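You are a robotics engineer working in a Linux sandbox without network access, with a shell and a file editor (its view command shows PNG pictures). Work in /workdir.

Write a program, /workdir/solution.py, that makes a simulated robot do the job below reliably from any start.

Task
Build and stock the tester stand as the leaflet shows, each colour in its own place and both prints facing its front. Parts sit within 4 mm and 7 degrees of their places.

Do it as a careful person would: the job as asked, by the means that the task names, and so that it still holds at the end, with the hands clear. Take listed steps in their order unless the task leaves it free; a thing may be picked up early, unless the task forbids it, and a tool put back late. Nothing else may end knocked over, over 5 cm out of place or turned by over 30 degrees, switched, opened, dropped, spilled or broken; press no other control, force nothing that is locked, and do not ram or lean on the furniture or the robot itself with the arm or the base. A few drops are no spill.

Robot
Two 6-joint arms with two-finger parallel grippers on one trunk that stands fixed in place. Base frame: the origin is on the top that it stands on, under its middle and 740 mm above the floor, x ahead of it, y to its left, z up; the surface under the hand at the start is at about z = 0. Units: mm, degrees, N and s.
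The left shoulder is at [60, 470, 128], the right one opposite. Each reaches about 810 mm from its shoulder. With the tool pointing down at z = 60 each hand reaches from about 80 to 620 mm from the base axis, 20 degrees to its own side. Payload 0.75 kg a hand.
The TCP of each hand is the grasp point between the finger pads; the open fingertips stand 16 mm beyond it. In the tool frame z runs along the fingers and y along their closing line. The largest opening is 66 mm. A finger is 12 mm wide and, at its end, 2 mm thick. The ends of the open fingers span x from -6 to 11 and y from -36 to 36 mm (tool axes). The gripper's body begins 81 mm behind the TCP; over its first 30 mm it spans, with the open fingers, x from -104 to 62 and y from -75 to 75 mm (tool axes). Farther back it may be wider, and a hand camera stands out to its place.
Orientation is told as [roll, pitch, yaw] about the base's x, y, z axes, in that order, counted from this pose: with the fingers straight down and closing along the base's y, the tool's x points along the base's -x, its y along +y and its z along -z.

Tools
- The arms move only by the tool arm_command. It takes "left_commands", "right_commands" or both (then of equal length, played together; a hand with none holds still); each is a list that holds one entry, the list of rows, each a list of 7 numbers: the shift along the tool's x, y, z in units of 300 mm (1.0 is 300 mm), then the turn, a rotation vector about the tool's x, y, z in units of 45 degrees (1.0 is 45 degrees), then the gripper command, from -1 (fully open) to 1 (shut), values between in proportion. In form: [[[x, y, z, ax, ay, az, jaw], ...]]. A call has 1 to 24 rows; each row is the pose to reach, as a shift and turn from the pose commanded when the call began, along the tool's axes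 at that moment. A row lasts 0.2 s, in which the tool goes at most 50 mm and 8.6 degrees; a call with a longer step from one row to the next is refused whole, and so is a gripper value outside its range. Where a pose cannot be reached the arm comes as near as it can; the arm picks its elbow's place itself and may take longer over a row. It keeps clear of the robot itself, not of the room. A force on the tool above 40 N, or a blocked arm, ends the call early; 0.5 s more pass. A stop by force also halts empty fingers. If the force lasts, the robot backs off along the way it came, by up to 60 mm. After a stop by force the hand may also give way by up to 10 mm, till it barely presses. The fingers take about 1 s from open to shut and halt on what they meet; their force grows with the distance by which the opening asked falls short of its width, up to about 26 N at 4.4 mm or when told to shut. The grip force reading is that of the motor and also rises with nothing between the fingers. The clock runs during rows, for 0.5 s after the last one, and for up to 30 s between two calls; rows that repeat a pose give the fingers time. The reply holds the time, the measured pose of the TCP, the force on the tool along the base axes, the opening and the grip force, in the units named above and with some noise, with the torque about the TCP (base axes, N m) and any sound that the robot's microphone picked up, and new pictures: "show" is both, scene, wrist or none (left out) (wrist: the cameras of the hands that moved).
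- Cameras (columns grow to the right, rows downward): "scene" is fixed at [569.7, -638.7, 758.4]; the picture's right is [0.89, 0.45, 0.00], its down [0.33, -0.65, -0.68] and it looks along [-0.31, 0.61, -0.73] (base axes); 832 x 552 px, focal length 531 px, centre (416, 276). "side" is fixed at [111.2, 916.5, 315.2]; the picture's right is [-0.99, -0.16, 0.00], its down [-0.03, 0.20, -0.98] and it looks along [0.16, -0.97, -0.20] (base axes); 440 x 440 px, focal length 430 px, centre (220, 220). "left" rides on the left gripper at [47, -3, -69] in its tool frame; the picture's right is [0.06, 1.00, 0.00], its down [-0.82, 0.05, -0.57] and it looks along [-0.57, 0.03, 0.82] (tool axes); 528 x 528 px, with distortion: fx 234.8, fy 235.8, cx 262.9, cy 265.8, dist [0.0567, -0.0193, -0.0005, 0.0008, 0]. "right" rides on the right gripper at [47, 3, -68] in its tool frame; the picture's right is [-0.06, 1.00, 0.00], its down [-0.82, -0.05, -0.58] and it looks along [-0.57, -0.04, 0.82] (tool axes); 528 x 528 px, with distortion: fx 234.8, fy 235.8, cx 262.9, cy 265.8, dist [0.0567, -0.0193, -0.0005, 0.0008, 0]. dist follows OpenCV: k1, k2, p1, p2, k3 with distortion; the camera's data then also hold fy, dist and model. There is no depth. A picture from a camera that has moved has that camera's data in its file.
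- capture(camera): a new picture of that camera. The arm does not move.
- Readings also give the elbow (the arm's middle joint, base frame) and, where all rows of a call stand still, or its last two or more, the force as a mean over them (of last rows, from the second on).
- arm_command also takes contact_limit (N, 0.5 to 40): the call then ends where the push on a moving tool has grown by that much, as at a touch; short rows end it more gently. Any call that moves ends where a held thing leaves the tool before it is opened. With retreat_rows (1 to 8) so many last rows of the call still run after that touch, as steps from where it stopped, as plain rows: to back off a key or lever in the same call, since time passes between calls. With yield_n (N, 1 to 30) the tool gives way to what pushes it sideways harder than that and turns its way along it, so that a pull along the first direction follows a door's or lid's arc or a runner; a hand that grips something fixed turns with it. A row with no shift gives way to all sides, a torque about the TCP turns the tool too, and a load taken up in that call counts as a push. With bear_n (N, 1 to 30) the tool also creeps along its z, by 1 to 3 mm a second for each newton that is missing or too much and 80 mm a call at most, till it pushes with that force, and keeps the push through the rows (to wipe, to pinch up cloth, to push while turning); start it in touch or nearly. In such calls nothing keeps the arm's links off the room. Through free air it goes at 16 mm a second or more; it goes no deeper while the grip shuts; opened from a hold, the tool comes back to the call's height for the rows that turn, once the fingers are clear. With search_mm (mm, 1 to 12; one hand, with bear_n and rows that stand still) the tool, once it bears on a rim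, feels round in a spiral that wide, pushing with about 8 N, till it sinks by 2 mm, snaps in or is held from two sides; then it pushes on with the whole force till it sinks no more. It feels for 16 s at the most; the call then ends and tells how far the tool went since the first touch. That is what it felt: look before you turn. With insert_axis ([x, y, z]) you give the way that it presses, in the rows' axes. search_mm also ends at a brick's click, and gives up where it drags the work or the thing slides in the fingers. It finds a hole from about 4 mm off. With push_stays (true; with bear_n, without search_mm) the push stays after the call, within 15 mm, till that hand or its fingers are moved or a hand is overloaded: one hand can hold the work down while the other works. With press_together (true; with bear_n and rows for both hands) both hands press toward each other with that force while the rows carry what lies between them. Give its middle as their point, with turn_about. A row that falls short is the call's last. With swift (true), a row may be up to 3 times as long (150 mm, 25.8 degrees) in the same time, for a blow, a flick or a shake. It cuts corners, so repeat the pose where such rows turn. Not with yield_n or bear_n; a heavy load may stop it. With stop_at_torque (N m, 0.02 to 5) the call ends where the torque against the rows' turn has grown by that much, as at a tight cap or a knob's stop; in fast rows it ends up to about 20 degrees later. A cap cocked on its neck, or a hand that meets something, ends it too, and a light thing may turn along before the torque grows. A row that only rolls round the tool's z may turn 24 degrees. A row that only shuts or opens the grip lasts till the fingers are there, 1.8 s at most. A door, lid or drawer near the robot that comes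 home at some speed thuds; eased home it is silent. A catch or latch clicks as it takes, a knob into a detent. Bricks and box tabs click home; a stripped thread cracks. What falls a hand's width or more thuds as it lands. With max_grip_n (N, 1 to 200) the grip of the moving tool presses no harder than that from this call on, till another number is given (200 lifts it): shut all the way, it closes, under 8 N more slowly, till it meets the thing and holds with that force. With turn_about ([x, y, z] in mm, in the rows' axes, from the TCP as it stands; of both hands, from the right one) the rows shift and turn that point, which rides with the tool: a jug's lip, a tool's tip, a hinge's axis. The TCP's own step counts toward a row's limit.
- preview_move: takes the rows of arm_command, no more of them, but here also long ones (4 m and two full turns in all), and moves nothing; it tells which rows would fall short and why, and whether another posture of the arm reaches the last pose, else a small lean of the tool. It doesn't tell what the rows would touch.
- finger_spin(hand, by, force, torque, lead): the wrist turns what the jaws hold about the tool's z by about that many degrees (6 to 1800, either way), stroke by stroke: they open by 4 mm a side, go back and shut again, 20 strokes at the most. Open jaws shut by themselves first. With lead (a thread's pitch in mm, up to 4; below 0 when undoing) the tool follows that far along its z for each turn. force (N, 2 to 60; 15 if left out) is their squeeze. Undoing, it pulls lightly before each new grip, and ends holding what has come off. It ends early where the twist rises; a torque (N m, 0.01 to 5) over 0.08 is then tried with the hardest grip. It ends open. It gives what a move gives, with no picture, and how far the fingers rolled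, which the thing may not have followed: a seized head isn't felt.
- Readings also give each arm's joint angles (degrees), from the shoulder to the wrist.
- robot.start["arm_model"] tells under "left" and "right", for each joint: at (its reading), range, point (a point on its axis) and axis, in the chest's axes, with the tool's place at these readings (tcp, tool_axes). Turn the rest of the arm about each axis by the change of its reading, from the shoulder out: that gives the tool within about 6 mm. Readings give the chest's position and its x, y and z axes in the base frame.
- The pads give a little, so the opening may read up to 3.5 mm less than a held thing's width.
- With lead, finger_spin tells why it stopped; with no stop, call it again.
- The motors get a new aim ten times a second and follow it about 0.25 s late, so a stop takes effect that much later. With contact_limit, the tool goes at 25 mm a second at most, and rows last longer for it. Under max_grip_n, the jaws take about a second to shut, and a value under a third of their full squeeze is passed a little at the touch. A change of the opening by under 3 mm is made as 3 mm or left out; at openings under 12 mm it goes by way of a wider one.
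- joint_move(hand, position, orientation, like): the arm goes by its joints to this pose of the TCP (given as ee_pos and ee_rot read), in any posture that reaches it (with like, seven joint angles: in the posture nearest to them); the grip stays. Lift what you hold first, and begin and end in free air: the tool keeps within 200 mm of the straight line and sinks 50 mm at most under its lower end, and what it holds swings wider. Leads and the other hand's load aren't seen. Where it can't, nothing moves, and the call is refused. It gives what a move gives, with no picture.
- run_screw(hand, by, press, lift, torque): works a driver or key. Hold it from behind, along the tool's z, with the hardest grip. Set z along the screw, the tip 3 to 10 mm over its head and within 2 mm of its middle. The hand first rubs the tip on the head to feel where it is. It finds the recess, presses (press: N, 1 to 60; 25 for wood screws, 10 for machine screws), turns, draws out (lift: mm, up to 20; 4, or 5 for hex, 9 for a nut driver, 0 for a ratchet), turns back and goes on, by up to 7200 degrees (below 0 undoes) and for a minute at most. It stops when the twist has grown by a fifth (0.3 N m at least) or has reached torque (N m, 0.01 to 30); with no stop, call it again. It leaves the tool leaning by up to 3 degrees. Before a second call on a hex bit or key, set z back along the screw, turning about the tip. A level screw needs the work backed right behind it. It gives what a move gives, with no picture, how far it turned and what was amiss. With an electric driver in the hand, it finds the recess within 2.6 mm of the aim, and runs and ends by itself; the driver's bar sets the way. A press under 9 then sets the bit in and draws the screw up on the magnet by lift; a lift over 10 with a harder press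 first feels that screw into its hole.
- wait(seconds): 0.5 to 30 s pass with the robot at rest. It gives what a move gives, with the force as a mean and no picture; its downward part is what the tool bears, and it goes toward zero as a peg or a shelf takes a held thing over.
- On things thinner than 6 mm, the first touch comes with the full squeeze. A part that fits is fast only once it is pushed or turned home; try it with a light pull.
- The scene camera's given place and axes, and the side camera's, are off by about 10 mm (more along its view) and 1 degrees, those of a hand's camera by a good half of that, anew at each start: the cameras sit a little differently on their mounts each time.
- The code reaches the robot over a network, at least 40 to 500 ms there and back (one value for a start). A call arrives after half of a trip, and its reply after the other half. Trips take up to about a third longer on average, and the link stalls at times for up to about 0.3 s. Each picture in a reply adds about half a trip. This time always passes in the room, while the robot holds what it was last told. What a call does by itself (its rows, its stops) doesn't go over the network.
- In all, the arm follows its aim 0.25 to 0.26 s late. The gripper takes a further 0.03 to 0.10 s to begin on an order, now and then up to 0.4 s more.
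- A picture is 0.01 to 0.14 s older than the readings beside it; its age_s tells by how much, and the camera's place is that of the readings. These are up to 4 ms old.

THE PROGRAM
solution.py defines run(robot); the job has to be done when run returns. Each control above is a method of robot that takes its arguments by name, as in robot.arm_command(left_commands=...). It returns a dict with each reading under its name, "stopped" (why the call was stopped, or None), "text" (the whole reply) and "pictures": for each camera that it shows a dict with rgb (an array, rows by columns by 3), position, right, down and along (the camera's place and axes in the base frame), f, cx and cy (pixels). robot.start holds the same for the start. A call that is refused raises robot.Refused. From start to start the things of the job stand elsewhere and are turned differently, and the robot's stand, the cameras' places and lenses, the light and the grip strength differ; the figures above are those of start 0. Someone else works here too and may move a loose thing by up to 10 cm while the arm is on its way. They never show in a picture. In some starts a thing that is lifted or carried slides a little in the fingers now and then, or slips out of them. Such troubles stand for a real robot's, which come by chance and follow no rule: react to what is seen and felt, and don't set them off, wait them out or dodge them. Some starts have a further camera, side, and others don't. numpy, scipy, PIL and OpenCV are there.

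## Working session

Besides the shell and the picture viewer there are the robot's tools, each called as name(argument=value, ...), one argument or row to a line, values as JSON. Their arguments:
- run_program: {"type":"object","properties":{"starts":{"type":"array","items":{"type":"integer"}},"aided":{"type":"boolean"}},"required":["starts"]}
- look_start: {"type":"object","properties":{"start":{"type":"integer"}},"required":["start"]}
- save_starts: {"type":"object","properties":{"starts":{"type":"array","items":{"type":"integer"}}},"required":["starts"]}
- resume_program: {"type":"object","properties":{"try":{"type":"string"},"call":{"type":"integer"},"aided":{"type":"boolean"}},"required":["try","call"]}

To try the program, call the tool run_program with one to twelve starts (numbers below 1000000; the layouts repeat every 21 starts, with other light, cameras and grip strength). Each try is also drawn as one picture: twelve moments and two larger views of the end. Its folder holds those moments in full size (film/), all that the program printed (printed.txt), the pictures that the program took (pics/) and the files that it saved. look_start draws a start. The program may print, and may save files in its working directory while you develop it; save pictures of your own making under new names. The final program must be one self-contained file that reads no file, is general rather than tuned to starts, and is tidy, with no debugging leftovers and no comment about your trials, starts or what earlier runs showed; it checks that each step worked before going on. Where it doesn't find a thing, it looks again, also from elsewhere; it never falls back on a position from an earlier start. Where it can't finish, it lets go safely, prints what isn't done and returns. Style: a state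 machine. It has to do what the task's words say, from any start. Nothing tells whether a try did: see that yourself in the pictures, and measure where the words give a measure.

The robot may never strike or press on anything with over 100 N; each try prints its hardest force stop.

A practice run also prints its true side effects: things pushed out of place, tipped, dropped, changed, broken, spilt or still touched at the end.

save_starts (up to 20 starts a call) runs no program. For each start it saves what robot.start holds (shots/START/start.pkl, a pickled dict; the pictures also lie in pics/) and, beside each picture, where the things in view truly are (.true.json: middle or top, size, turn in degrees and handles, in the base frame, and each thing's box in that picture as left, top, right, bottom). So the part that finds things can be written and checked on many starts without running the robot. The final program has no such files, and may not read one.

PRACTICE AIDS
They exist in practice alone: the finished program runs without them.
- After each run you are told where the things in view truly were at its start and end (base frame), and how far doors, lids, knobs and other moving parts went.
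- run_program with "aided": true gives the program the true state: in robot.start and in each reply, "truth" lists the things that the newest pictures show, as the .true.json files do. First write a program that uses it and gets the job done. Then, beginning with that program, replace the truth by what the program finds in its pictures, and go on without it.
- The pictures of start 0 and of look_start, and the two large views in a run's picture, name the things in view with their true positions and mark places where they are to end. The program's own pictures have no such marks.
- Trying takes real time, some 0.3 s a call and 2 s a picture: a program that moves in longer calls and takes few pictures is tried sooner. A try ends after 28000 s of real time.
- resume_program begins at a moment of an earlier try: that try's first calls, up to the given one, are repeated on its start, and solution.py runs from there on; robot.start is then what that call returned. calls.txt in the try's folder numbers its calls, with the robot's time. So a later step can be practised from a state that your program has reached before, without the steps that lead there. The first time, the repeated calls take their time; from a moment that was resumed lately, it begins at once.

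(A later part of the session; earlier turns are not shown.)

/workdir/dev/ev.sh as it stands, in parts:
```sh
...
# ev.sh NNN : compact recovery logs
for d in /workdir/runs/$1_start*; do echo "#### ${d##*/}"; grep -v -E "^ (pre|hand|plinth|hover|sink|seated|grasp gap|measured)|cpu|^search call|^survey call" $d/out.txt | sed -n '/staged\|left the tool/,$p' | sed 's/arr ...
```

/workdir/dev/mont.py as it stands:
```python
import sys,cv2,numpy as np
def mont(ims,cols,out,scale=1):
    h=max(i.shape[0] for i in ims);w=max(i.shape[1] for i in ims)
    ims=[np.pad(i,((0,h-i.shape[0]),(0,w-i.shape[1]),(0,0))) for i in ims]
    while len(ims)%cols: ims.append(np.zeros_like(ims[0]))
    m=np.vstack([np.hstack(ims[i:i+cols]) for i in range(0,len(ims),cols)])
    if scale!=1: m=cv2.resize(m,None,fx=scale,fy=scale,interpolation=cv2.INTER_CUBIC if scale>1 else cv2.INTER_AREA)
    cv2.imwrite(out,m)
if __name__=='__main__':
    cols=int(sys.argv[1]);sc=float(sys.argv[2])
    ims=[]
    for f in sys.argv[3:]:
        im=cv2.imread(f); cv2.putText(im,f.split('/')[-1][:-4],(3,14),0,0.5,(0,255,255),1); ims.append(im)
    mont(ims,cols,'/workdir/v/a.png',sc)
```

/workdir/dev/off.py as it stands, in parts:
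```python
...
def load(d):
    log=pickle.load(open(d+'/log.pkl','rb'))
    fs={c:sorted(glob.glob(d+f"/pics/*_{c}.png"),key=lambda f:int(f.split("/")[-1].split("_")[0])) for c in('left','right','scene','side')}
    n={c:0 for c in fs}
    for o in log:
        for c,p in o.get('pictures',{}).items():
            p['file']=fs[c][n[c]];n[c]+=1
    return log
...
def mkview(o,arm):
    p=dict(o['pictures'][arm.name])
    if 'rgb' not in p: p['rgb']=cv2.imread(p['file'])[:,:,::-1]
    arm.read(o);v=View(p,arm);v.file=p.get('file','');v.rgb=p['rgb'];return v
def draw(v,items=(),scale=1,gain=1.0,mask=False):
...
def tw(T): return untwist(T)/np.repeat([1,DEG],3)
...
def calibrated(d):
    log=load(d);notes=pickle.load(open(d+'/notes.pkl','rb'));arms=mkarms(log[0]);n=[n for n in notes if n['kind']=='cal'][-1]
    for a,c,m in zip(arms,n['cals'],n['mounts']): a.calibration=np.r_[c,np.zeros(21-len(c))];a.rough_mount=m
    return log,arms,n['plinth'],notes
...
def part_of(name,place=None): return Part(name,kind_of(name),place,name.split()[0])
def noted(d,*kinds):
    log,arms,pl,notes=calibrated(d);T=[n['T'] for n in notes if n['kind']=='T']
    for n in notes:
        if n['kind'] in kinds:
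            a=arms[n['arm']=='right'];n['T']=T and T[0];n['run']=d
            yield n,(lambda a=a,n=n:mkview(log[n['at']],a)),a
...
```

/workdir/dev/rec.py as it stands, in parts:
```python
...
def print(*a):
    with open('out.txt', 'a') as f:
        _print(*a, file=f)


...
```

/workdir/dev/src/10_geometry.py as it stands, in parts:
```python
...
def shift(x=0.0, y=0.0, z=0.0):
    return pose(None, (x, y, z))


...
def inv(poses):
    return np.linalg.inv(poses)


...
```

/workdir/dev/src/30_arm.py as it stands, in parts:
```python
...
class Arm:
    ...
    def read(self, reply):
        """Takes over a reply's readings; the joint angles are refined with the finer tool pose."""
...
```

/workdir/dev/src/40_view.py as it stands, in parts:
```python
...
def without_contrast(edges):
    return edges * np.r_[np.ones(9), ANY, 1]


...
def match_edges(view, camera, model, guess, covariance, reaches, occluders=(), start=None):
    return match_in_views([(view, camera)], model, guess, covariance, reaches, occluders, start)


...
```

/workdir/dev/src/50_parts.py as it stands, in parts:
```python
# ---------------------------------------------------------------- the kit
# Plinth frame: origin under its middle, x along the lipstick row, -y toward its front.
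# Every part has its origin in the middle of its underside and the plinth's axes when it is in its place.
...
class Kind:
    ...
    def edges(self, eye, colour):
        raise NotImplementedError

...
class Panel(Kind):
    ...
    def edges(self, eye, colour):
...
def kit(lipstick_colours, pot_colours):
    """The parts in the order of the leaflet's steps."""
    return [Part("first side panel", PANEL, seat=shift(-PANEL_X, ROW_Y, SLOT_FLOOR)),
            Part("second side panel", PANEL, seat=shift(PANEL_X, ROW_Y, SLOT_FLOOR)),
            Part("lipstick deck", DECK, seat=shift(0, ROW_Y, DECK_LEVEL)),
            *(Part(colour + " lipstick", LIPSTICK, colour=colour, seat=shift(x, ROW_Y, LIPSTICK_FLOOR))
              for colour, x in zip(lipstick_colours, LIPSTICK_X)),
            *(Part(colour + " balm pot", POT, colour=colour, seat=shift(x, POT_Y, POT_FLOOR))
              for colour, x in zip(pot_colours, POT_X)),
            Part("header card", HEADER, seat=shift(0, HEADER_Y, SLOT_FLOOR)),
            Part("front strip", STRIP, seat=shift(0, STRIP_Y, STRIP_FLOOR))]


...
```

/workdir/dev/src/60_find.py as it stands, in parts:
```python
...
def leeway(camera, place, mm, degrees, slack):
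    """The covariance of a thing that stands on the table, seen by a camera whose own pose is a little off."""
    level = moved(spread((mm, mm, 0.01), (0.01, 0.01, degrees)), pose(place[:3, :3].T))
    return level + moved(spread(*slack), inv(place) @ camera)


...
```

```bash
cd /workdir; for s in 137 141 144 147; do echo "#### $s"; grep -v -E "^ (pre|hand|plinth|hover|sink|seated|grasp gap|measured)|cpu|^search call|^survey call" runs/035_start$s/out.txt | sed -n '/staged/,$p' | sed 's/array//g; s/  */ /g; s/ lipstick//; s/ balm pot//; s/[][()]//g; s/ cost//; s/ tilt/ t/; s/ call [0-9]*//; s/carry: staged drop of the/DROP/' | cut -c1-90 | awk '{ if ($0 ~ /lost . None/) {n++; last=$0} else { if(n) print n"x"last; n=0; print} }' | tail -32 | tr '\n' '|'; echo; done
```

```text
#### 137
DROP pink| lost 4  236.3, -277.8, 37. , 0., 0., 1. |== pink right 10.2 t 20  0. 0. 63. seat|== orange left 0.8 t 10  0. 0. 59. seat|== red left 0.2 t 0  0. 0. 59. seat|DROP red| lost 4 198. , -11.6, 9.5, -0., -1., 0. | lost 4 197.8, -11.7, 9.5, -1., 0., 0. |== red right 20.1 t -90  1. -0. 37. RELAY|== red right 7.2 t 50  0. 0. 59. RELAY|== red left 0.6 t 0  0. 0. 59. seat|== purple right 0.1 t 0  0. 0. 59. RELAY|== purple left 0.2 t 0  0. 0. 59. seat|== brown left 11.9 t 40  0. 0. 63. seat|== green right 0.2 t 10  0. 0. 15. seat|approach: the green is not where it was| lost 4  214.7, -235.1, 14. , 0., 0., 1. |== green right 0.2 t 10  0. 0. 15. seat|DROP green| lost 4 256.5, -69.1, 19. , 1., 0., 0. |== green right 20.0 t 90  0. 0. 15. RELAY|== green right 5.4 t 50  0. 0. 15. RELAY|== green left 0.1 t 0  0. 0. 15. seat|== yellow right 0.2 t 10  0. 0. 15. seat|DROP yellow| lost 4  37.7, -275.9, 14. , 0., 0., 1. |== yellow right 0.2 t 10  0. 0. 15. seat|== blue right 0.2 t 10  0. 0. 15. seat|DROP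 blue| lost 4  140. , -242.9, 14. , 0., 0., 1. |== blue right 0.2 t 10  0. 0. 15. seat|Not done: header card, front strip.|
#### 141
DROP green| lost 4 317.7, -30.6, 14. , 0., 0., 1. |== green left 0.1 t 0  0. 0. 15. seat|== yellow right 0.1 t 0  0. 0. 15. seat|DROP yellow| lost 4  353.5, -372.7, 14. , 0., 0., 1. |== yellow right 0.1 t 0  0. 0. 15. seat|== blue right 0.1 t 0  0. 0. 15. seat|DROP blue|5x lost 4 None |search: the blue is not to be found|5x lost 4 None |search: the blue is not to be found|5x lost 4 None |search: the blue is not to be found|5x lost 4 None |search: the blue is not to be found|5x lost 4 None |search: the blue is not to be found|5x lost 4 None |search: the blue is not to be found|5x lost 4 None |search: the blue is not to be found|3x lost 4 None | lost 4  173.7, -119.3, 26. ,  1. , 0.05, -0.06 |2x lost 4 None |search: the blue is not to be found|5x lost 4 None |search: the blue is not to be found|5x lost 4 None |search: the blue is not to be found|Not done: blue, header card, front strip.|
#### 144
DROP orange| lost 4 246.9, 109.6, 31.5, -1., -0., 0. | lost 4 247.1, 109.5, 31.5, -1., -0., 0. |== orange left 9.0 t 50  0. 0. 59. RELAY|== orange left 0.2 t 0  0. 0. 59. seat|== red right 0.8 t 10  0. 0. 59. seat|== purple right 2.0 t 10  0. 0. 59. seat|DROP purple| lost 4 457.4, -20.6, 37. , 0., 0., 1. |== purple right 1.3 t 10  0. 0. 59. seat|== brown left 1.1 t 10  0. 0. 59. seat|DROP brown| lost 4 440.8, 80.3, 9.5,  1., -0., 0. |== brown left 20.1 t -90 -1. 0. 37. RELAY|== brown right 7.3 t 50  0. 0. 59. RELAY|== brown right 0.2 t 0  0. 0. 59. seat|== green right 1.4 t 20  0. 0. 15. seat|DROP green| lost 4  539.7, -285.3, 19. ,  1., -0., 0. | lost 4  540.1, -284.8, 19. ,  1., -0., -0. |== green right 7.4 t 50  0. 0. 15. RELAY|== green left 0.1 t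 0  0. 0. 15. seat|== yellow right 0.1 t 0  0. 0. 15. seat|DROP yellow| lost 4  222.9, -199.5, 14. , 0., 0., 1. |== yellow right 0.1 t 0  0. 0. 15. seat|== blue right 0.1 t 0  0. 0. 15. seat|DROP blue| lost 4 199.7, -43.5, 14. , 0., 0., 1. |== blue left 0.1 t 0  0. 0. 15. seat|Not done: header card, front strip.|
#### 147
DROP yellow| lost 4  271.6, -205.7, 14. , 0., 0., 1. |== yellow left 6.1 t 40  0. 0. 15. seat|approach: the yellow is not where it was| lost 4  271.4, -205.6, 14. , 0., 0., 1. |== yellow left 6.1 t 40  0. 0. 15. seat|approach: the yellow is not where it was| lost 4  271.4, -205.5, 14. , 0., 0., 1. |== yellow left 6.1 t 40  0. 0. 15. seat|approach: the yellow is not where it was| lost 4  271.6, -205.6, 14. , 0., 0., 1. |== yellow left 6.1 t 40  0. 0. 15. seat|approach: the yellow is not where it was| lost 4  271.5, -205.4, 14. , 0., 0., 1. |== yellow left 6.1 t 40  0. 0. 15. seat|approach: the yellow is not where it was| lost 4  271.6, -206.1, 14. , 0., 0., 1. |== yellow left 6.1 t 40  0. 0. 15. seat|approach: the yellow is not where it was| lost 4  271.4, -205.5, 14. , 0., 0., 1. |== yellow left 6.1 t 40  0. 0. 15. seat|approach: the yellow is not where it was| lost 4  271.6, -205.6, 14. , 0., 0., 1. |== yellow left 6.1 t 40  0. 0. 15. seat|approach: the yellow is not where it was| lost 4  271.6, -205.6, 14. , 0., 0., 1. |== yellow left 6.1 t 40  0. 0. 15. seat|approach: the yellow is not where it was| lost 4  272.6, -205.3, 14. , 0., 0., 1. |== yellow left 6.1 t 40  0. 0. 15. seat|approach: the yellow is not where it was|Not done: yellow, blue balm pot, header card, front strip.|
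```

View /workdir/runs/035_start147/film.png

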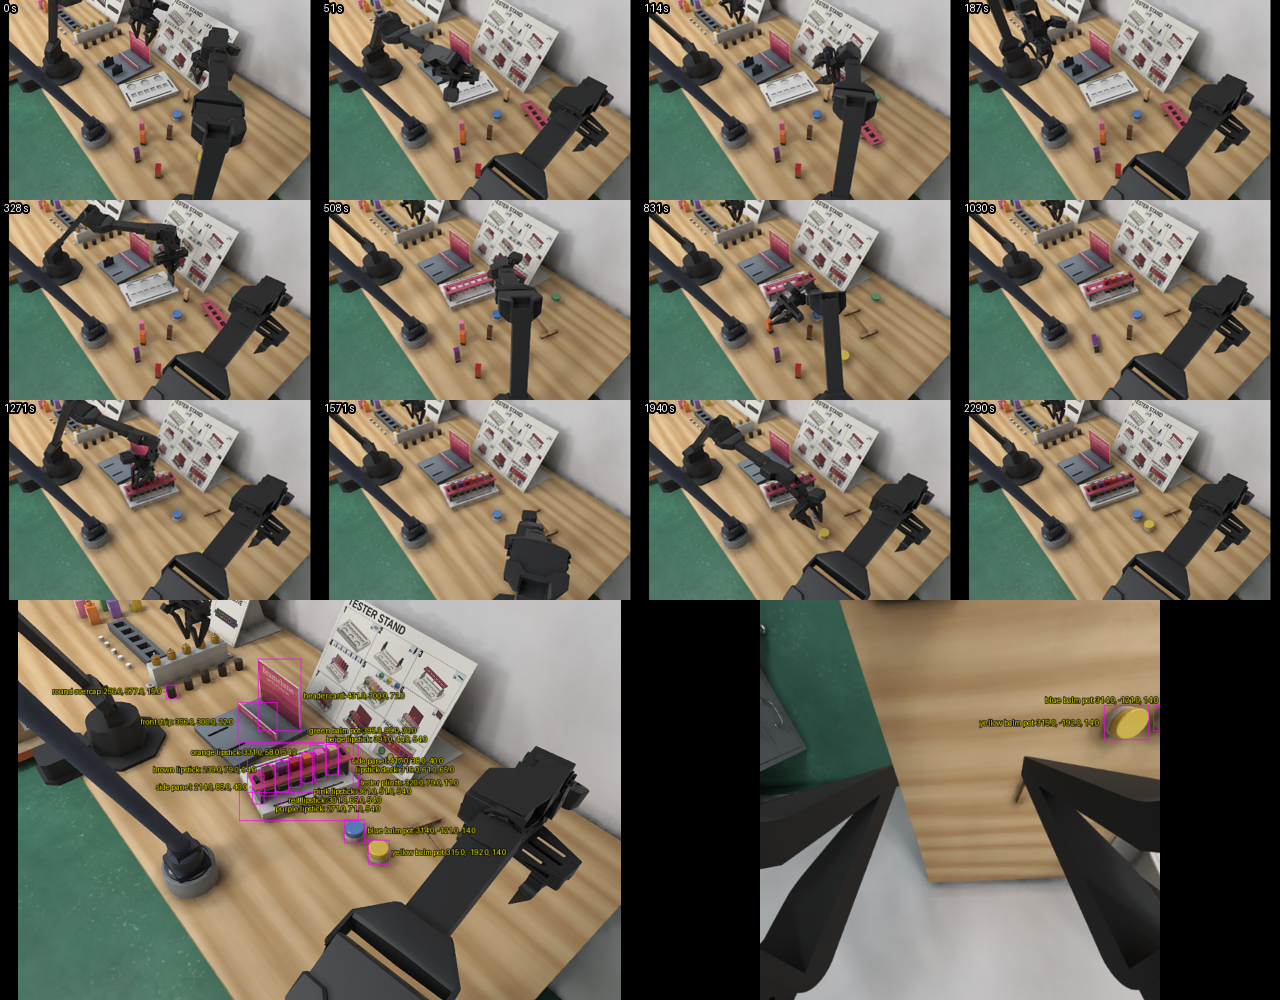

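```bash
cd /workdir && grep -n -A12 "staged drop of the yellow" runs/035_start147/out.txt | cut -c1-150; tail -12 runs/035_start147/out.txt | cut -c1-150; cat > dev/t_147.py <<'E'
exec(open('/workdir/dev/off.py').read())
d='runs/035_start147'
ims=[]
L=[(n,v,a) for n,v,a in noted(d,'pre') if 'yellow' in n['name']]
for n,v,a in L[3:7]+L[-2:]:
    v=v();p=part_of(n['name']);print(n['at'],n['arm'],n['clarity'],n['guess'][:3,3],n['fit'][:3,3])
    ims.append(draw(v,[(p.edges,n['guess'])]))
cv2.imwrite('/tmp/a.png',np.vstack([np.hstack(ims[:3]),np.hstack(ims[3:6])]))
E
python dev/t_147.py
```

```text
195:carry: staged drop of the yellow balm pot
196- lost 4 (array([ 271.6, -205.7,   14. ]), array([0., 0., 1.])) []
197-search call 615 []
198-== yellow balm pot left cost 6.1 tilt 40 [ 0.  0. 15.] seat call 615
199- pre [-0.03  1.65  0.76  0.01] 0.70 60
200- pre [ 0.4  -0.37  0.67  0.02] 0.48 99
201- pre [-0.33  0.14  0.15 -0.01] 0.33 95
202-approach: the yellow balm pot is not where it was
203- lost 4 (array([ 271.4, -205.6,   14. ]), array([0., 0., 1.])) []
204-search call 643 []
205-== yellow balm pot left cost 6.1 tilt 40 [ 0.  0. 15.] seat call 643
206- pre [0.25 1.71 0.69 0.01] 0.73 60
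207- pre [ 0.46 -1.04  0.67  0.01] 0.48 99
 pre [0.11 1.96 0.82 0.  ] 0.72 60
 pre [ 0.2  -0.77  0.73  0.  ] 0.49 98
 pre [-0.11 -0.4  -0.6  -0.01] 0.23 97
approach: the yellow balm pot is not where it was
 lost 4 (array([ 272.6, -205.3,   14. ]), array([0., 0., 1.])) []
search call 847 []
== yellow balm pot left cost 6.1 tilt 40 [ 0.  0. 15.] seat call 847
 pre [0.06 1.73 0.71 0.  ] 0.73 60
 pre [ 0.5  -0.98  0.54  0.01] 0.48 99
 pre [-0.09 -2.18 -1.85 -0.02] 0.27 97
approach: the yellow balm pot is not where it was
Not done: yellow balm pot, blue balm pot, header card, front strip.
618 left 0.7032586464104106 [ 271.64 -205.65    0.  ] [ 271.61 -204.      0.76]
620 left 0.4818217876463738 [ 271.59 -203.94    0.  ] [ 271.98 -204.31    0.67]
627 left 0.32751673129632064 [ 271.96 -204.21    0.  ] [ 271.63 -204.07    0.15]
646 left 0.7342326469163866 [ 271.4  -205.57    0.  ] [ 271.65 -203.86    0.69]
854 left 0.4787691848144829 [ 272.6  -203.55    0.  ] [ 273.1  -204.53    0.54]
857 left 0.2659287316025938 [ 273.08 -204.46    0.  ] [ 272.99 -206.64   -1.85]
```

View /tmp/a.png

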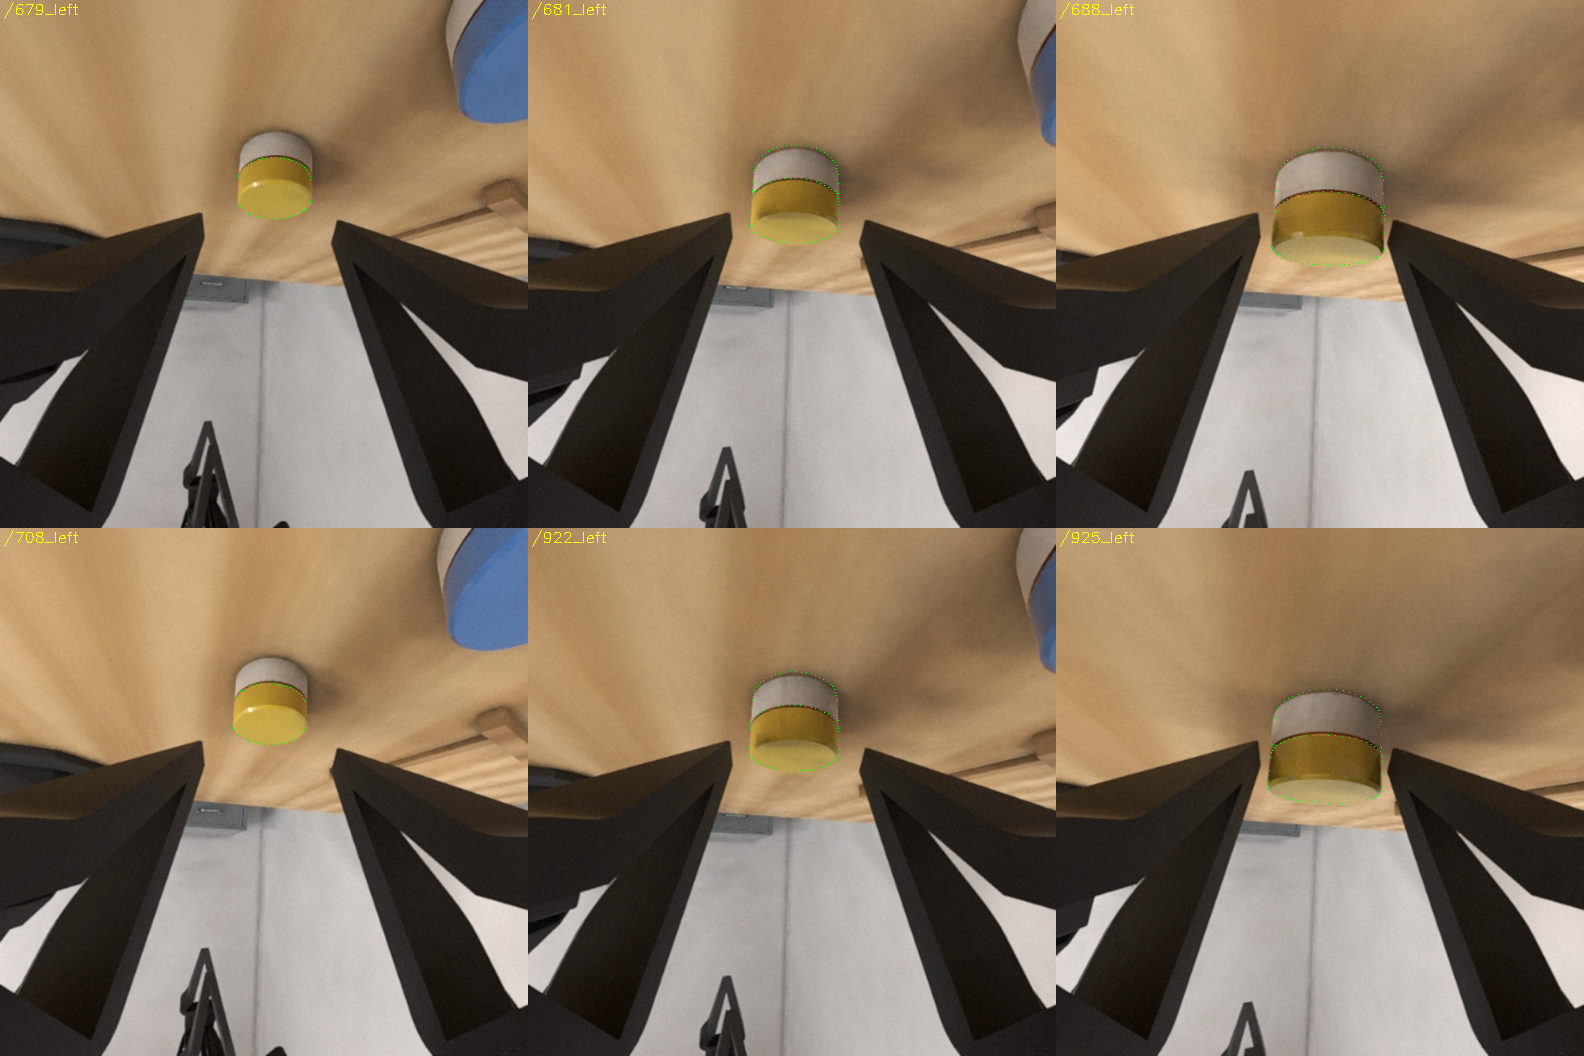

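```bash
cd /workdir && sed -n '96,$p' dev/src/67_fallen.py; grep -n -A3 "def without_contrast" dev/src/40_view.py; grep -n -B2 -A8 "staged drop of the blue" runs/035_start141/out.txt | cut -c1-200; sed -n '60,$p' dev/spy.py
```

```text
def fit_jointly(views, part, guess, covariance, occluders):
    """Fits the part to several views at once. Returns its place and how clearly it shows there."""
    sights = [(view, view.camera) for view in views]
    place = match_in_views(sights, part.edges, guess, covariance, (8, 5, 4, 3, 3), occluders).place
    return place, np.mean([match_edges(view, camera, part.edges, place, leeway(camera, place, 0.5, 0.5, (1, 0.25)),
                                       (3, 2), occluders).clarity for view, camera in sights])


def flattened(part, place):
    """The part at this place, turned about its middle till its lowest face is level."""
    axis = abs(place[2, :3]).argmax()
    normal, centre = place[:3, axis] * np.sign(place[2, axis]), part.kind.solids[0].place[:3, 3]
    righting = Rotation.align_vectors([UP], [normal])[0].as_matrix()
    return about(centre, righting @ place[:3, :3], apply(place, [centre]))[0]


def laid_flat(part, place, supports):
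    """The part's pose if it rests with a face on the table or on the support under it; None if it is far from that."""
    if abs(place[2, :3]).max() < np.cos(15 * DEG):
        return None
    flat = flattened(part, place)
    points = apply(flat, part.kind.skin)
    bottom = points[:, 2].min()
    tops = [(solid, solid.place[2, 3] + solid.half[2]) for solid in supports if solid.place[2, 2] > 0.999]
    level = max([0] + [top for solid, top in tops
                       if top < bottom + 8 and (solid.distance(points * [1, 1, 0] + (top - 1) * UP) < 0).mean() > 0.02])
    return shift(z=level - bottom) @ flat if bottom < level + 6 else None


def fit_lying(views, part, guess, occluders):
    """Fits a part that may lie flat or be propped on something. Returns its place and how clearly it shows there."""
    views = best_views(views, part.edges, guess, occluders, 5)
    if len(views) < 2:
        return guess, 0.0
    body = part.kind.solids[0]
    if part.kind is DECK and guess[2, 2] < 0:
        guess = guess @ body.place @ turn(x=180) @ inv(body.place)
    if part.kind is POT:
        guess = guess @ turn(z=np.arctan2(guess[2, 1], guess[2, 0]) / DEG)
    levers = np.maximum(np.roll(body.half, 1), np.roll(body.half, 2))
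    place, clarity = fit_jointly(views, part, guess, moved(spread(4, 300 / levers), body.place), occluders)
    flat = laid_flat(part, place, occluders)
    if flat is not None:
        level = moved(spread((3, 3, 0.02), (0.01, 0.01, 4)), body.place @ pose(flat[:3, :3].T))
        flat, flat_clarity = fit_jointly(views, part, flat, level, occluders)
        if flat_clarity > clarity - 0.07:
            return flat, flat_clarity
    return place, clarity - 0.03


def could_rest(part, place, solids):
    """Whether the part would have its lowest end on something broad there, and not be inside something else."""
    points = apply(place, part.kind.skin)
    lowest = points[points[:, 2] < points[:, 2].min() + 3]
    gaps = [lowest[:, 2].min()] + [solid.distance(lowest).min() for solid in solids if solid.half[:2].min() > 5]
    return min(gaps) < 7 and (np.min([solid.distance(points) for solid in solids], 0) < 1.5).mean() < 0.55


def find_lying(views, part, occluders, area):
    """The place of a part that lies anyhow, if both its colours and its edges show there."""
    volume, body = ColourVolume(views, part, occluders, area), part.kind.solids[0]
    guesses = [guess for guess in volume.likely_poses(8) if could_rest(part, shift(z=-3) @ guess, occluders)
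               or could_rest(part, shift(z=4) @ guess, occluders)][:3]
    if part.kind is PANEL and guesses:
        guesses += [guesses[0] @ body.place @ turn(x=angle) @ inv(body.place) for angle in (90, 180, 270)]
    best, most = None, 0.15
    for guess in guesses:
        place, clarity = fit_lying(views, part, guess, occluders)
        merit = volume.merits(volume.climbed(place[None], 0.7))[0] * clarity
        if clarity > CLEAR and merit > most and could_rest(part, place, occluders):
            best, most = place, merit
    return best


def find_lost(views, part, occluders, area):
    """Looks for a part in its slot of the rack or standing on the table, then lying anyhow."""
    place = None
    if part.home is not None:
        place = clearest([fit_standing(views, part.edges, [part.home], 1.5, 1, occluders, (4, 3, 2))])
    elif part.kind in (POT, LIPSTICK):
        place = (find_pot if part.kind is POT else find_lipstick)(views, part, occluders, area)
    return find_lying(views, part, occluders, area) if place is None else place
152:def without_contrast(edges):
153-    return edges * np.r_[np.ones(9), ANY, 1]
154-
155-
226- pre [-0.33 -0.05  0.09  0.  ] 0.67 52
227- grasp gap 38.9 [-0.01  0.79 -0.12]
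228:carry: staged drop of the blue balm pot
229- lost 4 None []
230- lost 4 None []
231- lost 4 None []
232- lost 4 None []
233- lost 4 None []
234-  cpu search 14
235-search: the blue balm pot is not to be found
236- lost 4 None []
def measured_grip(view,arm):
    g=_mg(view,arm);print(' measured',tw(arm.grip@inv(g)),'gap',arm.gap)
    note('measured',name=arm.held.name,grip=arm.grip,fit=inv(g),arm=arm.name);return g
_fl=find_lost
def find_lost(views,part,*a):
    p=_fl(views,part,*a)
    print(' lost',len(views),None if p is None else (part.solids(p)[0].place[:3,3].round(1),p[2,:3]),[(t['centre'],t['tilt']) for o in LOG[-1:] for t in o.get('truth',[]) if t['name'] in part.name])
    return p
def DBG(part,f,cl,m,ov): print('    ?',part.solids(f)[0].place[:3,3].round(),f[2,:3],'cl %.2f merit %.2f'%(cl,m),ov)
_vi=View.__init__
def vi(self,*a): _vi(self,*a);self.at=len(LOG)-1
View.__init__=vi
```

```bash
cd /workdir && cat > dev/t_141.py <<'E'
exec(open('/workdir/dev/off.py').read())
d='runs/035_start141'
log,arms,pl,notes=calibrated(d)
idx=[i for i,o in enumerate(log) if o['tag']=='search blue balm pot' and o['pictures']]
print(idx[:30])
ims=[]
for i in idx[:4]+idx[-2:]:
    a=[a for a in arms if a.name in log[i]['pictures']][0]
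    ims.append(cv2.resize(draw(mkview(log[i],a)),None,fx=.8,fy=.8))
cv2.imwrite('/tmp/a.png',np.vstack([np.hstack(ims[:3]),np.hstack(ims[3:6])]))
E
python dev/t_141.py
```

```text
[599, 602, 604, 607, 609, 612, 614, 617, 619, 622, 624, 627, 630, 633, 635, 638, 641, 644, 646, 649, 651, 653, 656, 659, 661, 664, 666, 669, 671, 673]
```

View /tmp/a.png

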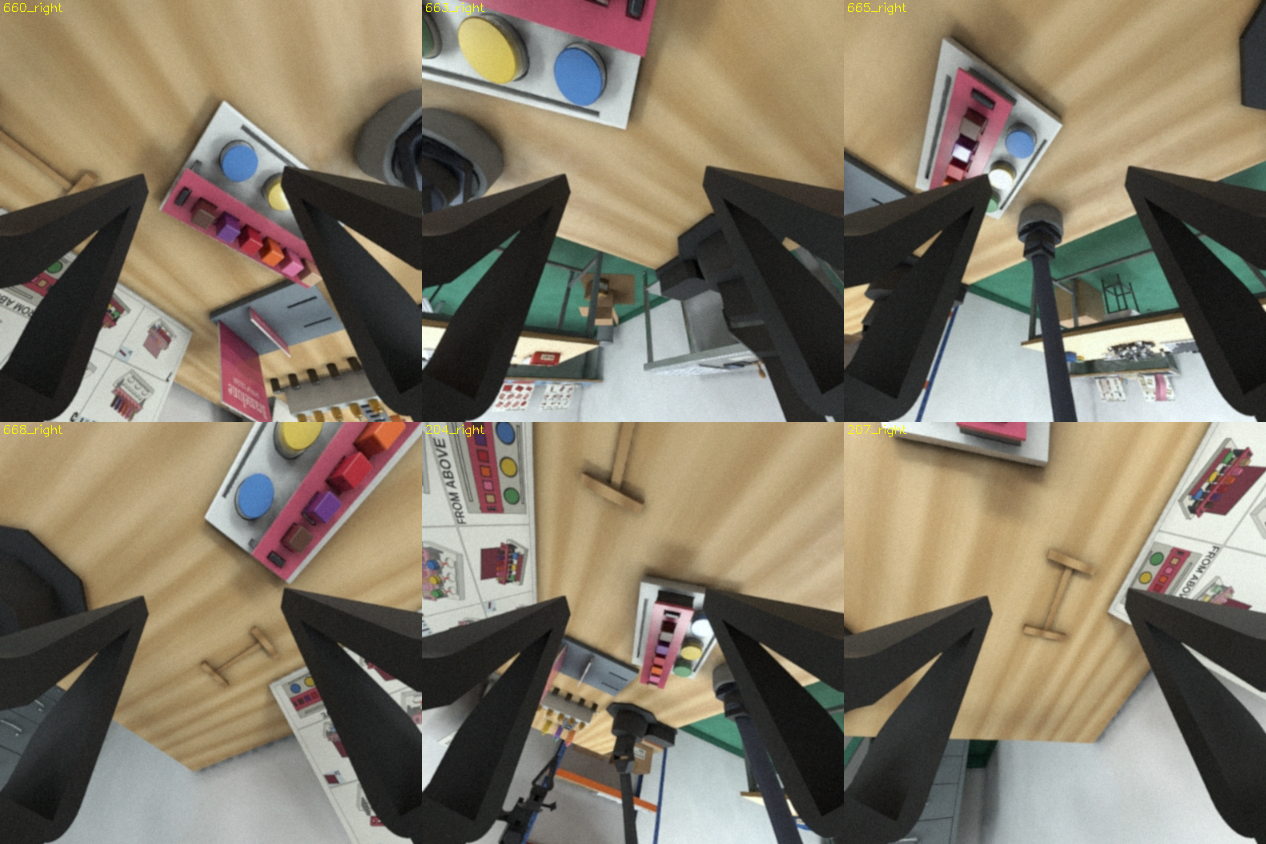

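```bash
cd /workdir && cat > dev/t_pre.py <<'E'
exec(open('/workdir/dev/off.py').read())
import collections
R=collections.defaultdict(list);S=collections.defaultdict(list)
for d in sorted(glob.glob('runs/027_*')+glob.glob('runs/03[2-5]_*')):
    N=pickle.load(open(d+'/notes.pkl','rb'))
    for n in N:
        if n['kind']=='pre':
            k=n['name'].split()[-1];k=k if k not in('pot',) else n['name'].split()[0]
            g=n['guess']@n['grip'];tilt=int(round(np.degrees(np.arctan2(-g[2,0],-g[2,2]))/20)*20)
            R[k,tilt].append(n['clarity'])
            if n['clarity']<0.46: S[d[5:],n['name']].append((n['at'],tilt,round(n['clarity'],2)))
for k in sorted(R): print(k,len(R[k]),np.percentile(R[k],[0,5,50]))
for k,v in S.items(): print(k,[(a,b,float(c)) for a,b,c in v[:4]])
E
python dev/t_pre.py
```

```text
('blue', 0) 147 [0.02 0.61 0.7 ]
('blue', 20) 6 [0.72 0.73 0.78]
('card', 0) 81 [0.57 0.61 0.75]
('card', 20) 42 [0.63 0.64 0.76]
('deck', 0) 117 [0.6  0.62 0.69]
('deck', 20) 15 [0.61 0.62 0.68]
('deck', 40) 9 [0.51 0.52 0.59]
('green', -40) 6 [0.53 0.53 0.57]
('green', 0) 125 [0.05 0.53 0.64]
('green', 20) 40 [0.02 0.55 0.65]
('lipstick', -40) 12 [0.4  0.44 0.71]
('lipstick', -20) 12 [0.59 0.61 0.72]
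('lipstick', 0) 633 [0.45 0.57 0.68]
('lipstick', 20) 234 [0.53 0.6  0.73]
('lipstick', 40) 12 [0.71 0.71 0.75]
('panel', 0) 228 [0.52 0.6  0.73]
('panel', 20) 45 [0.47 0.54 0.69]
('panel', 40) 21 [0.63 0.63 0.68]
('panel', 60) 6 [0.61 0.62 0.68]
('strip', 0) 195 [0.25 0.56 0.77]
('yellow', 0) 159 [0.47 0.58 0.73]
('yellow', 40) 30 [0.23 0.24 0.48]
('032_start124', 'blue balm pot') [(388, 0, 0.02)]
('032_start128', 'beige lipstick') [(169, 0, 0.45)]
('032_start129', 'green balm pot') [(336, 0, 0.07)]
('033_start106', 'front strip') [(450, 0, 0.43)]
('033_start112', 'front strip') [(457, 0, 0.26)]
('033_start125', 'front strip') [(530, 0, 0.41)]
('033_start127', 'front strip') [(583, 0, 0.25)]
('034_start142', 'blue balm pot') [(397, 0, 0.02)]
('034_start146', 'green balm pot') [(377, 20, 0.02)]
('035_start137', 'green balm pot') [(614, 0, 0.05)]
('035_start141', 'brown lipstick') [(448, -40, 0.4)]
('035_start147', 'yellow balm pot') [(627, 40, 0.33), (654, 40, 0.25), (680, 40, 0.24), (707, 40, 0.27)]
```

```bash
cd /workdir && cat > dev/t_pre2.py <<'E'
exec(open('/workdir/dev/off.py').read())
def both(v,p,g,slack,reaches):
    cov=leeway(v.camera,g,slack,slack,(0.5,0.2))
    out=[]
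    for m in (p.edges,lambda e: without_contrast(p.edges(e))):
        r=match_edges(v,v.camera,m,g,cov,reaches);out+=[round(r.clarity,2),tw(inv(g)@r.place)[:2].round(1).tolist()]
    return out
for d,name in (('035_start147','yellow'),('035_start141','brown'),('034_start142','blue'),('034_start146','green'),('032_start128','beige'),('033_start112','strip')):
    print(d,name)
    L=[(n,v) for n,v,a in noted('runs/'+d,'pre') if name in n['name'] and n['clarity']<0.5]
    for n,v in L[:7]:
        v=v();p=part_of(n['name'])
        print('  ',n['at'],*both(v,p,n['guess'],1,(5,3,2,2)),'| off:',*[both(v,p,shift(x,y)@n['guess'],1,(5,3,2,2))[2] for x,y in((50,0),(-50,0),(0,50),(0,-50),(10,0),(0,10),(-10,0),(0,-10))])
E
python dev/t_pre2.py
```

```text
035_start147 yellow
   620 0.48 [0.4, -0.4] 0.57 [0.2, 0.4] | off: 0.22 0.21 0.19 0.22 0.23 0.28 0.26 0.32
   627 0.33 [-0.3, 0.1] 0.47 [-0.2, -0.3] | off: 0.19 0.19 0.19 0.26 0.25 0.25 0.25 0.29
   651 0.48 [0.5, -1.0] 0.59 [0.1, 0.2] | off: 0.21 0.17 0.21 0.23 0.23 0.26 0.22 0.35
   654 0.25 [-0.1, -0.4] 0.53 [-0.1, -0.8] | off: 0.19 0.2 0.19 0.24 0.26 0.28 0.29 0.29
   676 0.5 [0.3, -0.5] 0.55 [0.1, -0.2] | off: 0.21 0.19 0.17 0.21 0.24 0.26 0.22 0.33
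   680 0.24 [-0.0, -0.6] 0.48 [0.0, -1.0] | off: 0.17 0.19 0.26 0.26 0.27 0.26 0.26 0.29
   701 0.49 [0.4, -0.5] 0.57 [0.2, 0.2] | off: 0.2 0.19 0.2 0.18 0.23 0.25 0.23 0.33
035_start141 brown
   441 0.43 [-0.3, 1.9] 0.42 [-0.2, 1.8] | off: 0.23 0.21 0.23 0.23 0.26 0.36 0.29 0.4
   446 0.47 [-1.8, 0.1] 0.47 [-1.5, 0.0] | off: 0.24 0.19 0.26 0.23 0.25 0.35 0.24 0.25
   448 0.4 [-1.4, 0.6] 0.45 [0.6, 0.3] | off: 0.23 0.22 0.21 0.25 0.26 0.4 0.27 0.28
034_start142 blue
   397 0.02 [0.0, 0.0] 0.12 [0.2, 0.0] | off: 0.15 0.11 0.14 0.11 0.14 0.11 0.11 0.1
034_start146 green
   377 0.02 [0.0, 0.0] 0.16 [-1.4, 0.6] | off: 0.17 0.23 0.2 0.11 0.09 0.13 0.12 0.14
032_start128 beige
   169 0.45 [0.9, -0.7] 0.5 [1.0, -0.7] | off: 0.15 0.2 0.12 0.15 0.27 0.24 0.17 0.16
033_start112 strip
   457 0.4 [0.1, -0.3] 0.59 [-2.3, -0.3] | off: 0.15 0.23 0.12 0.16 0.39 0.72 0.4 0.25
```

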